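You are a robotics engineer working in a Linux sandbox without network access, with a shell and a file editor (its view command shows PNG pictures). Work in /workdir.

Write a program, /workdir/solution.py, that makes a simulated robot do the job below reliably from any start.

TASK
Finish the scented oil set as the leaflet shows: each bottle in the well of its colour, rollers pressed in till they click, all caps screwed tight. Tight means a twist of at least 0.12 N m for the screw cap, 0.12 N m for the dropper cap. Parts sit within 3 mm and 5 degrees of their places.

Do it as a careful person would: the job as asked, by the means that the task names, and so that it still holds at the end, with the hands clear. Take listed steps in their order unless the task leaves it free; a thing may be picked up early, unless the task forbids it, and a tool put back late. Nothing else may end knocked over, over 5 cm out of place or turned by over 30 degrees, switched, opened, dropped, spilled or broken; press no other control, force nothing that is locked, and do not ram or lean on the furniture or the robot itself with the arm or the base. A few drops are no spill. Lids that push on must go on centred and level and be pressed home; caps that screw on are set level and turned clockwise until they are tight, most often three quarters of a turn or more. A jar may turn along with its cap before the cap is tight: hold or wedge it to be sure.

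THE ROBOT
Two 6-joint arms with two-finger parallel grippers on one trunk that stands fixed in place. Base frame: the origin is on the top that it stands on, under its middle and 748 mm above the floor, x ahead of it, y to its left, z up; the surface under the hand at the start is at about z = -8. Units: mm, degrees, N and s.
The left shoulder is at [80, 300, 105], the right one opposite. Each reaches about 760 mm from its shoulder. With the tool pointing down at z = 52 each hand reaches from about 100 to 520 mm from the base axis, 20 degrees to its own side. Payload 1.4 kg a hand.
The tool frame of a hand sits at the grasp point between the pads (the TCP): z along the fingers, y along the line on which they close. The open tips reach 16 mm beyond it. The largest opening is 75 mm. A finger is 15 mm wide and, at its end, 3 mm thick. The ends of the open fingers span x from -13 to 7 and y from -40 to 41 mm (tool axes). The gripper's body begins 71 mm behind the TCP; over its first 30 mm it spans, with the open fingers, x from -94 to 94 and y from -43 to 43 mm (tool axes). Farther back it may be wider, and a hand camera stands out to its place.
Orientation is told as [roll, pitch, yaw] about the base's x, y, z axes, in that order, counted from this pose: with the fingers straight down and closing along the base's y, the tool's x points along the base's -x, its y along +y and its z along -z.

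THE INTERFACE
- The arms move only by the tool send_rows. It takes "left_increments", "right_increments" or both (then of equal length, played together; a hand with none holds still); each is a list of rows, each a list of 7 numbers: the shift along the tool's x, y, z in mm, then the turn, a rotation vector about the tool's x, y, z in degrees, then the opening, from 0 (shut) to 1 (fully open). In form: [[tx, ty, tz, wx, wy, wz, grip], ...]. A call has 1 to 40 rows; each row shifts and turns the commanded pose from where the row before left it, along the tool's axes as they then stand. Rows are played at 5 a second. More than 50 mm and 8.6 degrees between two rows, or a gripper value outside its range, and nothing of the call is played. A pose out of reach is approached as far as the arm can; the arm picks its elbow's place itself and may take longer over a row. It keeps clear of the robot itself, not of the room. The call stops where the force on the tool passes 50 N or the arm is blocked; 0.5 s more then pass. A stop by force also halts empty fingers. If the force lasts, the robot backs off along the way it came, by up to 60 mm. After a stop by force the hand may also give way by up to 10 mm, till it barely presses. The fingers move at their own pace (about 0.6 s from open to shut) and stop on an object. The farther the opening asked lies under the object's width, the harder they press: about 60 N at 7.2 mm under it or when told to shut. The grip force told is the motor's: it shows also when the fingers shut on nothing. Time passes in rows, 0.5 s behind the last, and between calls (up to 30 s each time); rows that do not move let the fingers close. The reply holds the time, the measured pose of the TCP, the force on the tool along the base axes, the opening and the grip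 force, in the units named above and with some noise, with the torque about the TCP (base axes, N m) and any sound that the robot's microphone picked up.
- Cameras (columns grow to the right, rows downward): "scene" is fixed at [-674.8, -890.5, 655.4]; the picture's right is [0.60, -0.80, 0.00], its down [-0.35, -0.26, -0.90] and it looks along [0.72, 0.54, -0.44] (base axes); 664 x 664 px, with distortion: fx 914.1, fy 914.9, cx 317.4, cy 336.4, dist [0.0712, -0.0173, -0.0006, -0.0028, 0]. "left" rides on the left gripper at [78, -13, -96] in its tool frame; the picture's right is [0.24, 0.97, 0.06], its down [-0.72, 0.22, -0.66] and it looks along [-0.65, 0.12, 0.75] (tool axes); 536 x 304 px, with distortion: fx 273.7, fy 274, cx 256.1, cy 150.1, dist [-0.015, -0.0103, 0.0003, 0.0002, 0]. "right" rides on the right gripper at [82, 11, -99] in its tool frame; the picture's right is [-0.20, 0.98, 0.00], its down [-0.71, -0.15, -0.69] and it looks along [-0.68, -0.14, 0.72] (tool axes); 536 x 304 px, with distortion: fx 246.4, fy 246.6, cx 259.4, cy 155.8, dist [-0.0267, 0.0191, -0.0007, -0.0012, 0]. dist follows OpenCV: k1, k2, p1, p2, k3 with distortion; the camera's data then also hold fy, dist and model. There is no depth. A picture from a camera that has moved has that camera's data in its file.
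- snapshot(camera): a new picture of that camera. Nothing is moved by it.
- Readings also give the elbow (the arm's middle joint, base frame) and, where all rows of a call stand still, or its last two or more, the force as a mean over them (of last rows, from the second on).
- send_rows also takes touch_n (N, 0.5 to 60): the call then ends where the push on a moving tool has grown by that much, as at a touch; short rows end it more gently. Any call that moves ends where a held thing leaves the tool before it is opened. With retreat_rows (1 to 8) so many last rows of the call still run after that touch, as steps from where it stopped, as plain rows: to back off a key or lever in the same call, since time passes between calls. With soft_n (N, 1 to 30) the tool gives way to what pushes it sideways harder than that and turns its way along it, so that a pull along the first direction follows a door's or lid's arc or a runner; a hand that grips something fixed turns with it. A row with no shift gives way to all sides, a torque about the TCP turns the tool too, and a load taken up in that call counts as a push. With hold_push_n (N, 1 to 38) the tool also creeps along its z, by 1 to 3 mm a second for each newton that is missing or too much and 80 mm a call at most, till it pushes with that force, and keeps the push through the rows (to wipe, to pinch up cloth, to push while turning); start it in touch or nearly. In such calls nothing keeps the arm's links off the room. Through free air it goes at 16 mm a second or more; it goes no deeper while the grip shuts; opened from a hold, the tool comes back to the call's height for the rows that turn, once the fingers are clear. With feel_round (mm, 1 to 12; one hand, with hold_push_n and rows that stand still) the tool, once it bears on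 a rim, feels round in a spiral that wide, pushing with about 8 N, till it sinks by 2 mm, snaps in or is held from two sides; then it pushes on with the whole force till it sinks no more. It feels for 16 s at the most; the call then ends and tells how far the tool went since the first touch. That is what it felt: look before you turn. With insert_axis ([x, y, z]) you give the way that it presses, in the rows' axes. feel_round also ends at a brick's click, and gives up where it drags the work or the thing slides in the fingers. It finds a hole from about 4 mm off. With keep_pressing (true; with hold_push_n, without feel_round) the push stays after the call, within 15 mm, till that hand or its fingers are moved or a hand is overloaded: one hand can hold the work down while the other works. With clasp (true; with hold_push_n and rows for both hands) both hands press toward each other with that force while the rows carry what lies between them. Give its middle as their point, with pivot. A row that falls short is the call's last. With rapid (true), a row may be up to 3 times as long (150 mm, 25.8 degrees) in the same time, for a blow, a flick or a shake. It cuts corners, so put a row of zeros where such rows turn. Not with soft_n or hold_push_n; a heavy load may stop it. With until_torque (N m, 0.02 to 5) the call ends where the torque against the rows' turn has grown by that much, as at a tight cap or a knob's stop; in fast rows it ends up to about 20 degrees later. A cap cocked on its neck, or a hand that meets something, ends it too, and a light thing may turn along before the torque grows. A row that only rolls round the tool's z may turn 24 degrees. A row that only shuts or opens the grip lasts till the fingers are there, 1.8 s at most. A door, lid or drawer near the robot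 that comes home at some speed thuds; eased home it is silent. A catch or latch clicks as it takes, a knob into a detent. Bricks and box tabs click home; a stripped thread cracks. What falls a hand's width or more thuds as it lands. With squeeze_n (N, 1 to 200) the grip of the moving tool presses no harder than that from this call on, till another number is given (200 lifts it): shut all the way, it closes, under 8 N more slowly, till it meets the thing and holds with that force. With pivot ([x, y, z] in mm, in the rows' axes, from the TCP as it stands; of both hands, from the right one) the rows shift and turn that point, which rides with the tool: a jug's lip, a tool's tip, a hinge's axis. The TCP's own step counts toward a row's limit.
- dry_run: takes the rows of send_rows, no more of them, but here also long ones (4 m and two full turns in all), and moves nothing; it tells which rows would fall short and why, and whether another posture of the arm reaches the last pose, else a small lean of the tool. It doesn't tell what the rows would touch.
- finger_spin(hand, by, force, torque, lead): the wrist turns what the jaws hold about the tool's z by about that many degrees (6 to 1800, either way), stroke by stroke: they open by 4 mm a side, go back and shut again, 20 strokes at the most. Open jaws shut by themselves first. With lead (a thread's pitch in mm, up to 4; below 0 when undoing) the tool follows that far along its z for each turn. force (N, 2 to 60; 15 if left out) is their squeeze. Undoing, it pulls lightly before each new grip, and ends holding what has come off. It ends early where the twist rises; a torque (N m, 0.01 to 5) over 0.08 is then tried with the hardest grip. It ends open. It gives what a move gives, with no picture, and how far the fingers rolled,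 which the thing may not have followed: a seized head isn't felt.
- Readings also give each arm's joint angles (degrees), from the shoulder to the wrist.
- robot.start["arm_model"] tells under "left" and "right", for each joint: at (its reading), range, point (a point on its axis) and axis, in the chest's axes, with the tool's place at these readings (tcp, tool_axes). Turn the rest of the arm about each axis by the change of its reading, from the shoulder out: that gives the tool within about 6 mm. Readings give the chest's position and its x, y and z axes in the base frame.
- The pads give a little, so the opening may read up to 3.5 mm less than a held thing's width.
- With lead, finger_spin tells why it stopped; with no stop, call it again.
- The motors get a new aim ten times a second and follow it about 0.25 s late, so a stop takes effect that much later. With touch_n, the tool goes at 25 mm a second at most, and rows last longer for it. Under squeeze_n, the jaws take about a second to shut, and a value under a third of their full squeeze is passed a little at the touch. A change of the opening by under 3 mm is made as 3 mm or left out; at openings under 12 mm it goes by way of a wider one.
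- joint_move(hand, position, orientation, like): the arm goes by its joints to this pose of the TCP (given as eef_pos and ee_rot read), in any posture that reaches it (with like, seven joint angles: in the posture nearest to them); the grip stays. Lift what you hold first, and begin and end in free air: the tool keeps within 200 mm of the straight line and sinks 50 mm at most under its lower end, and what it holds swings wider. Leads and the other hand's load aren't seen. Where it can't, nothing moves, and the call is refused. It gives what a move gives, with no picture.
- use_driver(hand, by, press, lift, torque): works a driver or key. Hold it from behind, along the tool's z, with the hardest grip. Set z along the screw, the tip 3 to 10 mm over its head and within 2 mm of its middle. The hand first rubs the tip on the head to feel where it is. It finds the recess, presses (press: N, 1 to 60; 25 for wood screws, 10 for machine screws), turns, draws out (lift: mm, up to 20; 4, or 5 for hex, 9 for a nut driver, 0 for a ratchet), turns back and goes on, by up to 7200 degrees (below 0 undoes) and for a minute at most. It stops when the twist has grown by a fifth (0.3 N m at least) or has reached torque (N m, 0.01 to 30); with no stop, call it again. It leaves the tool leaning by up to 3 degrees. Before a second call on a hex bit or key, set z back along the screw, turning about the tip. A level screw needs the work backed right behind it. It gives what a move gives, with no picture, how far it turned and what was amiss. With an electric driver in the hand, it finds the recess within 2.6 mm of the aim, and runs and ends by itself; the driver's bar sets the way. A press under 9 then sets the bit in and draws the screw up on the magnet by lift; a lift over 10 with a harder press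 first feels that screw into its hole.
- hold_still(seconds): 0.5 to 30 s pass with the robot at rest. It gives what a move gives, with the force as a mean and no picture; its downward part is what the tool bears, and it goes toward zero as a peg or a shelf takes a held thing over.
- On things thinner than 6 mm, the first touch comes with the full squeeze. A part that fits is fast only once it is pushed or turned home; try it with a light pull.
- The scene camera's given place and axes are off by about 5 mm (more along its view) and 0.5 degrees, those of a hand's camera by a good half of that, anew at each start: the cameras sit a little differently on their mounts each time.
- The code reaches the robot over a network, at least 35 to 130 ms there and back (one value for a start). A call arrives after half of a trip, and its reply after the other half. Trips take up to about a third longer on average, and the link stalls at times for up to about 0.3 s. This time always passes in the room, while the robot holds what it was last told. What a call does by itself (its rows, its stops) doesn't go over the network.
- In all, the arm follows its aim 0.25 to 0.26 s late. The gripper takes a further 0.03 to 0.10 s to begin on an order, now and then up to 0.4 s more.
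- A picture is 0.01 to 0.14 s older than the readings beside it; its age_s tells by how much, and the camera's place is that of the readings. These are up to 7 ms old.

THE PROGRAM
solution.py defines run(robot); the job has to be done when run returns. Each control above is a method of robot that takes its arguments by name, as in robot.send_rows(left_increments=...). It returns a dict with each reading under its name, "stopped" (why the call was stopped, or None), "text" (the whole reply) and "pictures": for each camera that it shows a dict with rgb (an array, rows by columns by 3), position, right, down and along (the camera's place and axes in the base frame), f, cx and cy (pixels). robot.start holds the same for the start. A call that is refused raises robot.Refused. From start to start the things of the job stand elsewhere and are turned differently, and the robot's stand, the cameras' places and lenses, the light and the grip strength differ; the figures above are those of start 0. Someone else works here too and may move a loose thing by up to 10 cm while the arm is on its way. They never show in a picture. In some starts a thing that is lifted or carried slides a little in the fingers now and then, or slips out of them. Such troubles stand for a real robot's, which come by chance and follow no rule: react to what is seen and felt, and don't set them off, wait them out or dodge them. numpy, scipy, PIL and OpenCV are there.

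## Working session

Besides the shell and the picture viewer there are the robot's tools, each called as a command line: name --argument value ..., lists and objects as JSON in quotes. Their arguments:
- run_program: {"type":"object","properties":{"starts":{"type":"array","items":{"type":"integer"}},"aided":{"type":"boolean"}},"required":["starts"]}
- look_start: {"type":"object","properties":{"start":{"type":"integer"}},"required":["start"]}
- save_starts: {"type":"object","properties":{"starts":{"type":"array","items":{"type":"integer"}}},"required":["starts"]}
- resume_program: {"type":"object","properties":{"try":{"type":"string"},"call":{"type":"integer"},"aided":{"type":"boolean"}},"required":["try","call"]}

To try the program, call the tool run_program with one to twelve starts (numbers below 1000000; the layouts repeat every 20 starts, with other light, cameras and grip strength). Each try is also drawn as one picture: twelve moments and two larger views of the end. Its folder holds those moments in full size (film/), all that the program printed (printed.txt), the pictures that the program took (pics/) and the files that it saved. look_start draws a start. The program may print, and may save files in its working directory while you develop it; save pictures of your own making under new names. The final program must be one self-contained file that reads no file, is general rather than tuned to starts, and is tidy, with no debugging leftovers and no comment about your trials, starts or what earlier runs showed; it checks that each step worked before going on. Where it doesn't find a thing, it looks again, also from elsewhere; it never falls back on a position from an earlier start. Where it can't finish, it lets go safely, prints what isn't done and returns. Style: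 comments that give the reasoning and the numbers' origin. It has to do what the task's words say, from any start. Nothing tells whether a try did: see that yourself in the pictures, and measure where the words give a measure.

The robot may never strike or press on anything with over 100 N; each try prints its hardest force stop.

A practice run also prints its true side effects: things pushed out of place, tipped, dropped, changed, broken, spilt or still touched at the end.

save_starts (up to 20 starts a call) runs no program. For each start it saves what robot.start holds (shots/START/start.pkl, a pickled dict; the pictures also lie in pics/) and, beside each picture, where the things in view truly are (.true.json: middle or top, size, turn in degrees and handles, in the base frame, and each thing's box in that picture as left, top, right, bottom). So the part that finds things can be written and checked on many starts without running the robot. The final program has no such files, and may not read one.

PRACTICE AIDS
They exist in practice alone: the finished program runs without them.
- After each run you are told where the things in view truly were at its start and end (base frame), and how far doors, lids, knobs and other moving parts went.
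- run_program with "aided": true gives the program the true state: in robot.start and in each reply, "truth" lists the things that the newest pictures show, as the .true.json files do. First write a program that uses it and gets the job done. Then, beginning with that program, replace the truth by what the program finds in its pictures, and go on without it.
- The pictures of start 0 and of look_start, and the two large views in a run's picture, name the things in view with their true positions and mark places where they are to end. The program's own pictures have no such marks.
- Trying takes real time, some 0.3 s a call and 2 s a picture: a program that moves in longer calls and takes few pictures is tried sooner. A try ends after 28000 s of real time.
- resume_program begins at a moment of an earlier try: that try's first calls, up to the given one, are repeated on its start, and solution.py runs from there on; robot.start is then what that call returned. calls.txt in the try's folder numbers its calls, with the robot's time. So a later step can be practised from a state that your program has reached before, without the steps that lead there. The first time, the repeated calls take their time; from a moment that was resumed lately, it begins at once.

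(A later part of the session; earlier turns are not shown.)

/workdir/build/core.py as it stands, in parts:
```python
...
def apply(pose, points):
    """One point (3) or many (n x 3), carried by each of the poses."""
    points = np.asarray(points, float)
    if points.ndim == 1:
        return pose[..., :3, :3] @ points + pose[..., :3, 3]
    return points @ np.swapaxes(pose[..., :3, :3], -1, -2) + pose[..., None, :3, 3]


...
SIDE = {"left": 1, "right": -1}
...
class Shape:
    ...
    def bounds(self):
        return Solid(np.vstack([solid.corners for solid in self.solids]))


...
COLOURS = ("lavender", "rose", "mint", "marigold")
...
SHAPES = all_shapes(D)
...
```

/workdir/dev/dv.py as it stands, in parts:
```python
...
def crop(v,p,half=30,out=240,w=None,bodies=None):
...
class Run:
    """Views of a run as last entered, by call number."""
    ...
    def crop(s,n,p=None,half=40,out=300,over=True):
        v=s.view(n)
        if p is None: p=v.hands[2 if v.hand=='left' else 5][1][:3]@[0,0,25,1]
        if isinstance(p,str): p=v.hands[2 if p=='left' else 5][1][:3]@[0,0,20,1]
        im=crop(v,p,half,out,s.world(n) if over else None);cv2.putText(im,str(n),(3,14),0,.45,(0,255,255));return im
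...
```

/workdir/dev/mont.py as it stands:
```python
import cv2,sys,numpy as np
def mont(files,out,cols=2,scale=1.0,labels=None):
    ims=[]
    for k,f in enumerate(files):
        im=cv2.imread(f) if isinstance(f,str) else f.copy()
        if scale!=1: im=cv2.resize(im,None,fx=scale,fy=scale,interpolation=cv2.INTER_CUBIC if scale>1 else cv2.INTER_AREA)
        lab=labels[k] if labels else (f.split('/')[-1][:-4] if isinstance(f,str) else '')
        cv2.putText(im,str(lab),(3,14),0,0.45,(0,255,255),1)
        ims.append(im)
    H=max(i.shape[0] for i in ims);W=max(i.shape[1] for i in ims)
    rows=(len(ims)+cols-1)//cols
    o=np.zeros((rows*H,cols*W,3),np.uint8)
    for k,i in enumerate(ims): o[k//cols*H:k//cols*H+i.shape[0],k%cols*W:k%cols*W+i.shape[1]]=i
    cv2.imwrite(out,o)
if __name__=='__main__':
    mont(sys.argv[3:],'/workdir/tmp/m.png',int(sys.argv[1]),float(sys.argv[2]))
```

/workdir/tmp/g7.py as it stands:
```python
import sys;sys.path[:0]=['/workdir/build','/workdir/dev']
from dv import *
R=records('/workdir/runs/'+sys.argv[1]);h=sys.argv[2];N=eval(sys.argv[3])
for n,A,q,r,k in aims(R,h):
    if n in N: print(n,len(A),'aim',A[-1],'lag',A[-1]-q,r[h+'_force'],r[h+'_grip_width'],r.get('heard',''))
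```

View /workdir/runs/026_start3/film.png

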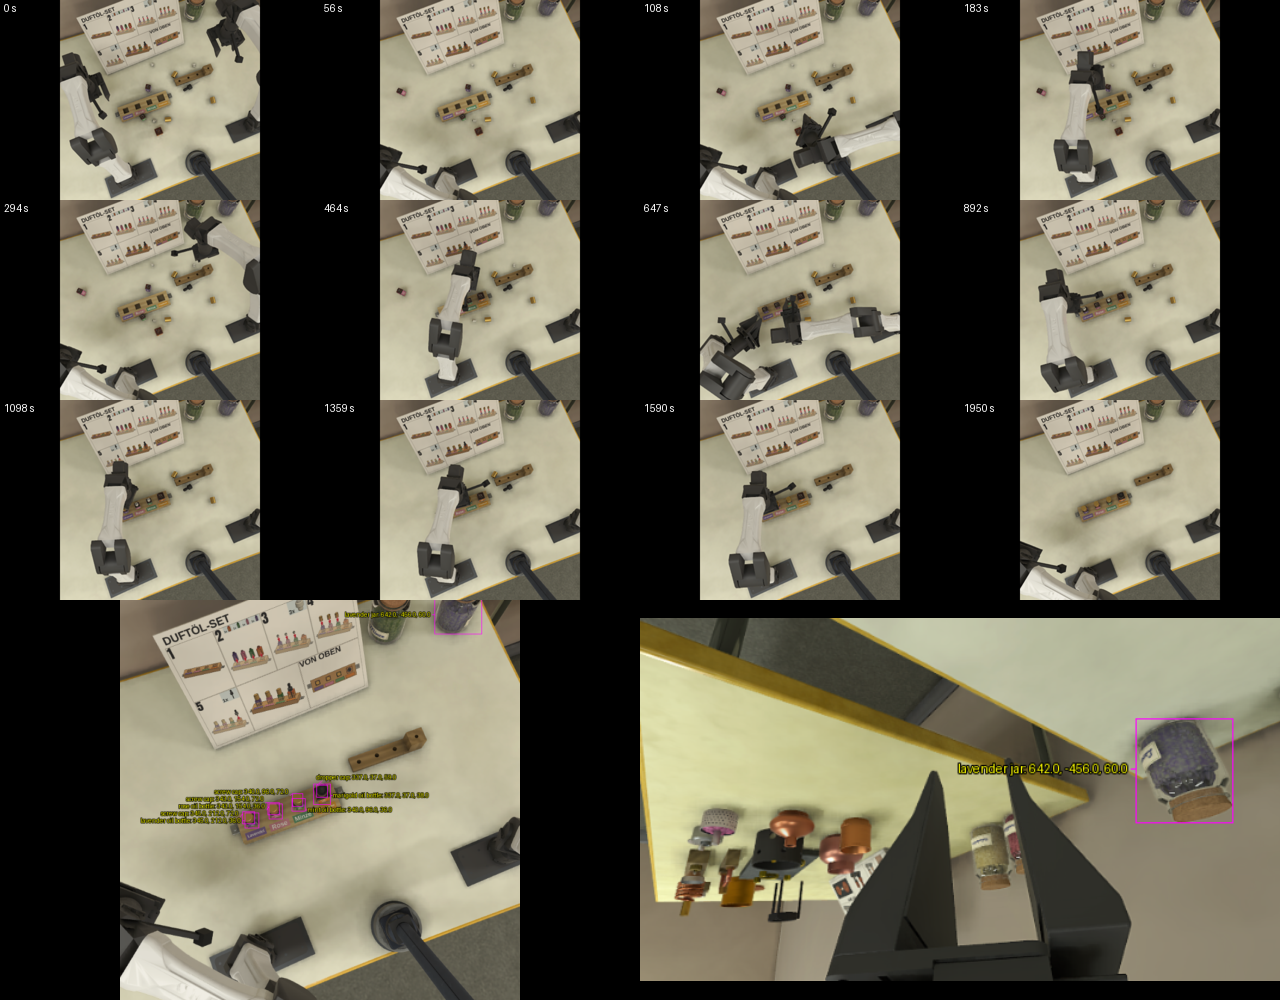

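```bash
cd /workdir && dev/lg 026_start0 507 556 | grep -v "finger" | head -70; python3 - <<'E'
import re
for d,a,b in (('026_start3',375,510),('026_start16',446,560)):
    o=[]
    for l in open(f'/workdir/runs/{d}/log.txt'):
        w=re.sub(r'[\[\]]',' ',l).split()
        if w[0].isdigit() and a<=int(w[0])<=b:
            if w[1]=='tap': o.append('t%.1f'%float(w[4]))
            if w[1]=='lower': o.append('%.1f'%float(w[3]))
            if w[1] in('inhand','down','rock'): o.append('\n'+' '.join(w))
    print(d,' '.join(o))
E
```

```text
507 CHECKPOINT JOB roller real 549 cpu 74
507 plan roller [360. -90. 7.] 10.84 right lean 58 slack 11 w 14 5.39 5.42 2 mint
510 right roller [0. 0. .8] 0 0 [0. 0. 0. 0. 0. -0.]
512 right roller [0. 0. .8] 0 0 [0. 0. 0. 0. 0. -0.]
513 settle 1 [.54 -.18 1.14 .56 -.32 .22]
515 right roller [0. 0. .8] 0 0 [0. 0. 0. 0. 0. -0.]
516 settle 1 [-.37 -.04 -.23 .02 -.15 .07]
517 gripped 13.5 14.34
523 left mint [.24 .4 .36] 152 0 [0. 0. 0. 0. 0. 0.]
523 right mint [.23 .34 .47] 17 0 [0. 0. 0. 0. 0. -0.]
523 inhand .25 .31 [-2.25 1.5 30.]
523 left roller [.22 .28 .58] 59 0 [-0. 0. 0. -0. 0. -0.]
523 right roller [.37 .46 .66] 57 0 [.24 .05 -.36 .05 -.74 -0.]
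526 settle 3 [.49 -.15 -.63 -.46 -.07 .13]
527 left mint [.26 .41 .41] 150 2 [-.22 .15 -.01 -.02 -.01 1.08]
527 left roller [.26 .3 .75] 47 4 [.09 -.1 -1.71 -.02 .9 -0.]
528 settle 1 [.14 .34 -.41 .59 .24 0.]
529 left mint [.26 .41 .4] 149 2 [0. .05 -.02 -.04 .01 .33]
529 left roller [.23 .3 .56] 55 0 [0. 0. 0. -0. 0. 0.]
529 settle 0 [-.06 .67 -.58 .43 .12 .41]
530 lower 9.9 10.0 [.01 -.33 .12 -.01 .46] 
531 lower 8.7 8.74 [.33 -.26 .47 -.15 .44] 
532 lower 7.5 6.18 [.27 .5 1.25 -.4 .49] 
533 lower 7.5 7.67 [.11 .44 1.11 -.43 .09] 
534 lower 6.3 7.04 [.28 .55 .85 -.35 .73] 
535 lower 6.3 6.94 [.27 .45 .85 -.35 .73] 
536 lower 6.3 7.25 [.22 .77 1.15 -.45 .28] 
537 lower 6.3 6.16 [.13 -.22 .71 -.24 .93] 
538 lower 5.1 5.37 [-.11 -.08 1.02 -.34 .68] 
539 lower 3.9 4.31 [-.1 .23 1.29 -.41 .72] 
540 lower 2.7 3.69 [-.32 -.47 .06 .07 .37] 
541 lower -.3 1.73 [-.6 .11 .57 -.05 .26] 
542 lower -3.3 1.3 [-1.78 -.04 .07 .54 .3] 
542 down roller 1.3
549 right mint [.29 .52 .32] 125 2 [-.2 .11 -0. -.05 -.13 -.93]
549 right roller [.15 .22 .47] 85 0 [0. -0. 0. 0. 0. 0.]
551 right mint [.32 .45 .52] 146 4 [.04 .31 -.06 -.07 -.03 .35]
551 right roller [.24 .38 .39] 84 0 [0. -0. 0. 0. 0. -0.]
553 right mint [.34 .44 .6] 144 1 [-.01 -.08 -.01 -.1 .03 -.15]
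553 right roller [.15 .32 .23] 90 0 [0. -0. 0. 0. 0. 0.]
555 right mint [.32 .46 .47] 144 2 [.01 -.03 -.01 .01 -.01 .02]
555 right roller [.27 .39 .49] 86 4 [-.27 .36 -8.81 0. 0. 0.]
555 PRINT Setback: the roller isn't where it was
555 SETBACK the roller isn't where it was
026_start3 
392 inhand 0.16 0.27 0. -3. 9. 8.4 8.2 7.7 7.7 7.7 7.5 7.9 7.5 6.9 7.4 t7.8 t7.2 t7.4 t7.4 t7.1 t7.2 t6.9 t6.9 t7.6 t7.3 t7.1 t7.3 t6.6 t7.6 t6.9 t7.0 t7.3 t7.4 t6.6 t6.8 t6.6 t7.4 
436 inhand 0.24 0.34 2.25 1.5 33. 9.3 8.8 5.0 6.8 6.5 6.8 6.9 6.2 5.5 5.0 5.0 t5.5 t4.9 t4.8 t5.0 t4.6 t4.3 t4.4 t4.6 t4.6 t4.1 t4.3 t4.7 t4.2 t4.8 t4.3 t4.2 t4.5 t3.4 t4.0 t3.6 t3.7 t3.9 
477 inhand 0.11 0.25 -5.25 -2.25 -30. 11.4 6.3 8.6 8.6 8.0 7.9 6.5 6.0 4.4 3.0 1.6 1.4 
493 down roller 1.39
026_start16 
468 inhand 0.19 0.24 -2.25 1.5 15. 23.8 t21.4 t20.5 t21.3 t20.5 t20.9 t21.4 t21.5 t22.4 t21.4 t21.7 t23.1 t21.0 t22.4 t21.6 t21.6 t24.2 t21.8 t23.6 t23.9 t22.7 t24.9 t23.4 
520 inhand 0.23 0.3 1.5 -1.5 -12. 
546 down roller -19.49
```

```bash
cd /workdir && cat > tmp/v3.py <<'E'
import sys;sys.path[:0]=['/workdir/build','/workdir/dev']
from dv import *
"""v3 half RUN:n,n[:kind] ..."""
half=float(sys.argv[1]);C=[]
for a in sys.argv[2:]:
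    a=a.split(':');R=Run(a[0])
    for n in map(int,a[1].split(',')):
        n=max(k for k in R.V if k<=n)
        if len(a)>2: p=np.array(eval(a[2]),float) if ',' in a[2] else a[2] if a[2] in SIDE else apply([x for x in R.V[n][1] if x[0]==a[2]][0][1],68*Z*(a[2] in COLOURS))
        else: k=[x for x in R.V[n][1] if x[2]][0];p=apply(k[1],SHAPES[k[0]].bounds.corners[:,2].min()*Z*.6)
        C.append((R,n,p))
o=min(260,1400//len(C))
cv2.imwrite('tmp/a.png',np.vstack([np.hstack([R.crop(n,p,half,o,ov) for R,n,p in C]) for ov in (0,1)]))
E
python3 tmp/v3.py 24 026_start0:510:360,-90,7 026_start0:522,529 026_start0:549,551,553,555:mint; mv tmp/a.png tmp/b.png;  python3 tmp/v3.py 24 026_start3:391,392,435,476 026_start16:467,468,519; python3 -c "
import cv2,numpy as np;cv2.imwrite('tmp/a.png',np.vstack([cv2.imread('tmp/b.png'),cv2.imread('tmp/a.png')]))"
```

```text
(no output)
```

View /workdir/tmp/a.png

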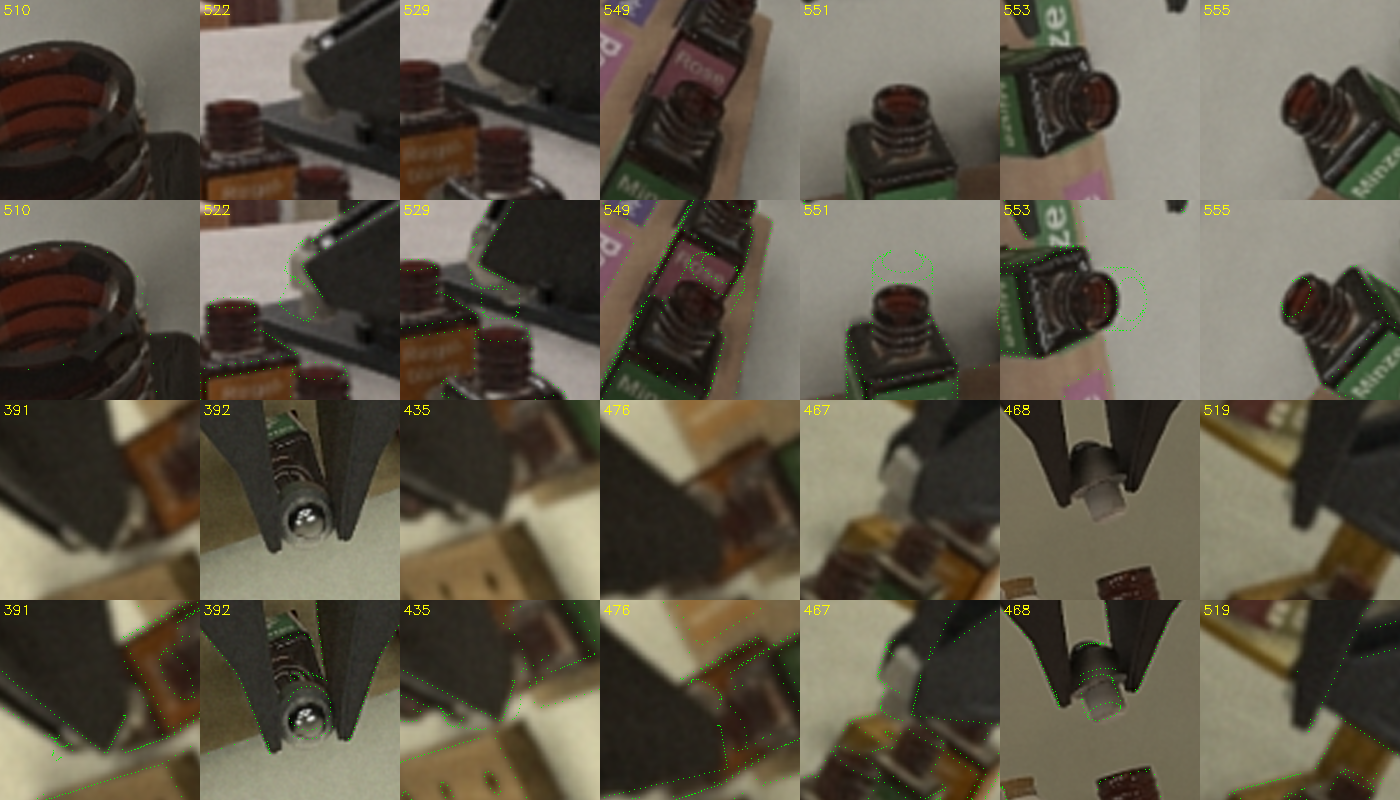

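```bash
cd /workdir && dev/lg 026_start16 446 496 | grep -v " tap" | head -60; python3 tmp/g7.py 026_start16 right "[463,464,465,469,470,476,486,494,495,496]" | sed -E 's/ +/ /g'; grep -h inhand runs/026_*/log.txt | sed -E 's/ +/ /g;s/inhand//;s/0\././g' | tr '\n' ';' | cut -c1-2200
```

```text
446 CHECKPOINT JOB roller real 484 cpu 62
446 plan roller [267. -127. 6.] 11.25 right lean -72 slack 11 w 14 5.53 6.38 4 rose
449 right roller [.39 .4 .96] 135 8 [.08 .63 -.52 -0. 0. 0.]
451 right roller [.28 .3 .89] 141 5 [.02 .11 -.08 -.34 -0. 0.]
451 settle 0 [.08 .88 -1.85 -.19 -.11 .24]
453 right roller [.23 .31 .56] 143 0 [0. 0. 0. 0. -0. -0.]
461 settle 7 [.39 1.01 -.48 .19 -.04 .32]
462 gripped 14.0 14.09
468 left rose [.34 .46 .53] 129 3 [-.51 -.11 -0. .04 -.15 -.01]
468 finger .63 99 [-.06 .03 -1.12]
468 finger .54 34 [-.6 -.31 -.2]
468 right rose [.42 .47 .82] 143 10 [-.02 .11 -.09 .14 .01 -.12]
468 inhand .19 .24 [-2.25 1.5 15.]
468 left roller [.32 .36 .82] 47 1 [-.56 .03 -.3 -.1 -.81 0.]
468 right roller [.2 .3 .46] 83 0 [-0. 0. 0. 0. -0. 0.]
476 settle 7 [-.42 -3.28 -12. -1.42 .47 -.19]
477 left rose [.35 .44 .63] 131 0 [.01 -.02 .01 .02 -.02 -.02]
477 finger .61 99 [1.88 .89 1.71]
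477 finger .61 33 [2.51 1.39 -1.]
477 left roller [.4 .44 .84] 49 4 [-.04 -.19 -.6 0. .19 -.01]
485 settle 7 [-.99 -1.28 -12.39 -2.01 .58 -.23]
486 left rose [.35 .47 .54] 130 0 [.02 -0. -0. .01 -.02 -.04]
486 finger .63 97 [1.12 .46 2.19]
486 finger .59 34 [2.13 1.17 -.76]
486 left roller [.35 .38 .86] 47 0 [.02 -.07 -.11 .03 .19 -.01]
494 settle 7 [-1.06 -1.24 -9.46 -1.84 .3 -.23]
495 lower 18.66 23.8 [-.34 -1.88 -2.2 .58 -.54] 
463 9 aim [ 50.83 21.93 91.63 79.28 101.51 -27.03] lag [-0.01 -1.11 0.32 -0.13 0.33 -0.07] [-1.1, -0.5, -2.2] 14.0 
464 15 aim [ 66.52 7.25 128.97 -31.1 102.82 4.67] lag [ 0.37 -1.29 1.64 -1.14 -0.07 0.59] [1.7, 1.2, 0.3] 14.0 
465 3 aim [ 66.82 10.09 130.77 -34.83 101.86 4.83] lag [ 0.32 -0.02 1.22 -0.8 -0.26 0.54] [-1.1, -2.3, 1.1] 14.0 
469 2 aim [ 67.56 14.49 144.68 -67.6 104.16 1.88] lag [ 0.39 0.19 1.32 -1.17 0.31 -0.5 ] [0.4, -0.4, 2.5] 14.0 
470 1 aim [ 67.33 19.64 140.68 -69.68 103.85 1.4 ] lag [ 0.25 1.53 0.25 -0.04 0.15 -0.38] [-1.8, -4.9, 6.4] 14.0 
476 1 aim [ 67.21 20.99 141.11 -63.3 104.71 3.02] lag [0.18 2.77 1.4 4.69 0.78 0.74] [-2.1, -8.4, 12.4] 13.8 
494 1 aim [ 67.49 24.43 142.81 -61.42 103.33 2.73] lag [ 0.33 5.5 2.28 8.43 -0.23 0.25] [-5.3, -12.6, 26.0] 13.8 
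495 1 aim [ 67.5 22.85 142.77 -61.28 102.85 2. ] lag [ 0.33 4.4 2.24 8.56 -0.43 -0.26] [-2.0, -8.7, 20.0] 13.8 
496 7 aim [ 67.63 26.5 143.45 -64.71 103.7 1.76] lag [ 0.25 7.08 2.42 7.06 0.29 -0.07] [-8.0, -15.4, 30.5] 13.8 
206  .4 .4 [.75 . . ];249  .48 .48 [ . -. .];297  .49 .49 [-.75 . -. ];341  .37 .38 [1.5 3.75 3. ];373  .38 .38 [-6. 2.25 12. ];418  .28 .28 [12. 1.5 6. ];486  .32 .32 [-.75 .75 33. ];523  .25 .31 [-2.25 1.5 3. ];690  .41 .43 [ 2.25 -.75 -9. ];840  .18 .25 [-5.25 . 42. ];847  .13 .25 [ 8.25 6.75 39. ];1005  .15 .21 [-11.25 .75 36. ];206  .38 .38 [-.75 1.5 -. ];255  .45 .45 [ . . -.];305  .46 .46 [-.75 .75 -. ];350  .47 .47 [-.75 . -. ];396  .33 .33 [ .75 -.75 3. ];468  .19 .24 [-2.25 1.5 15. ];520  .23 .3 [ 1.5 -1.5 -12. ];636  .24 .24 [.75 . 3. ];675  .18 .24 [-7.5 -7.5 3. ];1419  .22 .26 [ -.75 -3. -12. ];1448  .24 .31 [-4.5 11.25 -3. ];1518  .32 .32 [-.75 -.75 -. ];205  .35 .35 [-. . .];247  .49 .49 [-. . -.];295  .46 .46 [ . -.75 . ];345  .45 .46 [-.75 2.25 . ];392  .16 .27 [ . -3. 9.];436  .24 .34 [ 2.25 1.5 33. ];477  .11 .25 [ -5.25 -2.25 -3. ];548  .29 .29 [-.75 -.75 -. ];631  .3 .31 [-.75 1.5 6. ];667  .17 .3 [-4.5 3. 12. ];731  .45 .45 [ .75 -1.5 . ];865  .49 .49 [ .75 -1.5 . ];1012  .4 .41 [ . -2.25 . ];1172  .44 .44 [-.75 .75 . ];211  .36 .36 [.75 . . ];257  .44 .44 [-. -.75 -. ];304  .41 .41 [ .75 -. 3. ];362  .47 .47 [.75 .75 . ];407  .37 .37 [ .75 -. . ];654  .39 .42 [ .75 -1.5 6. ];812  .3 .3 [-1.5 -.75 -. ];
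```

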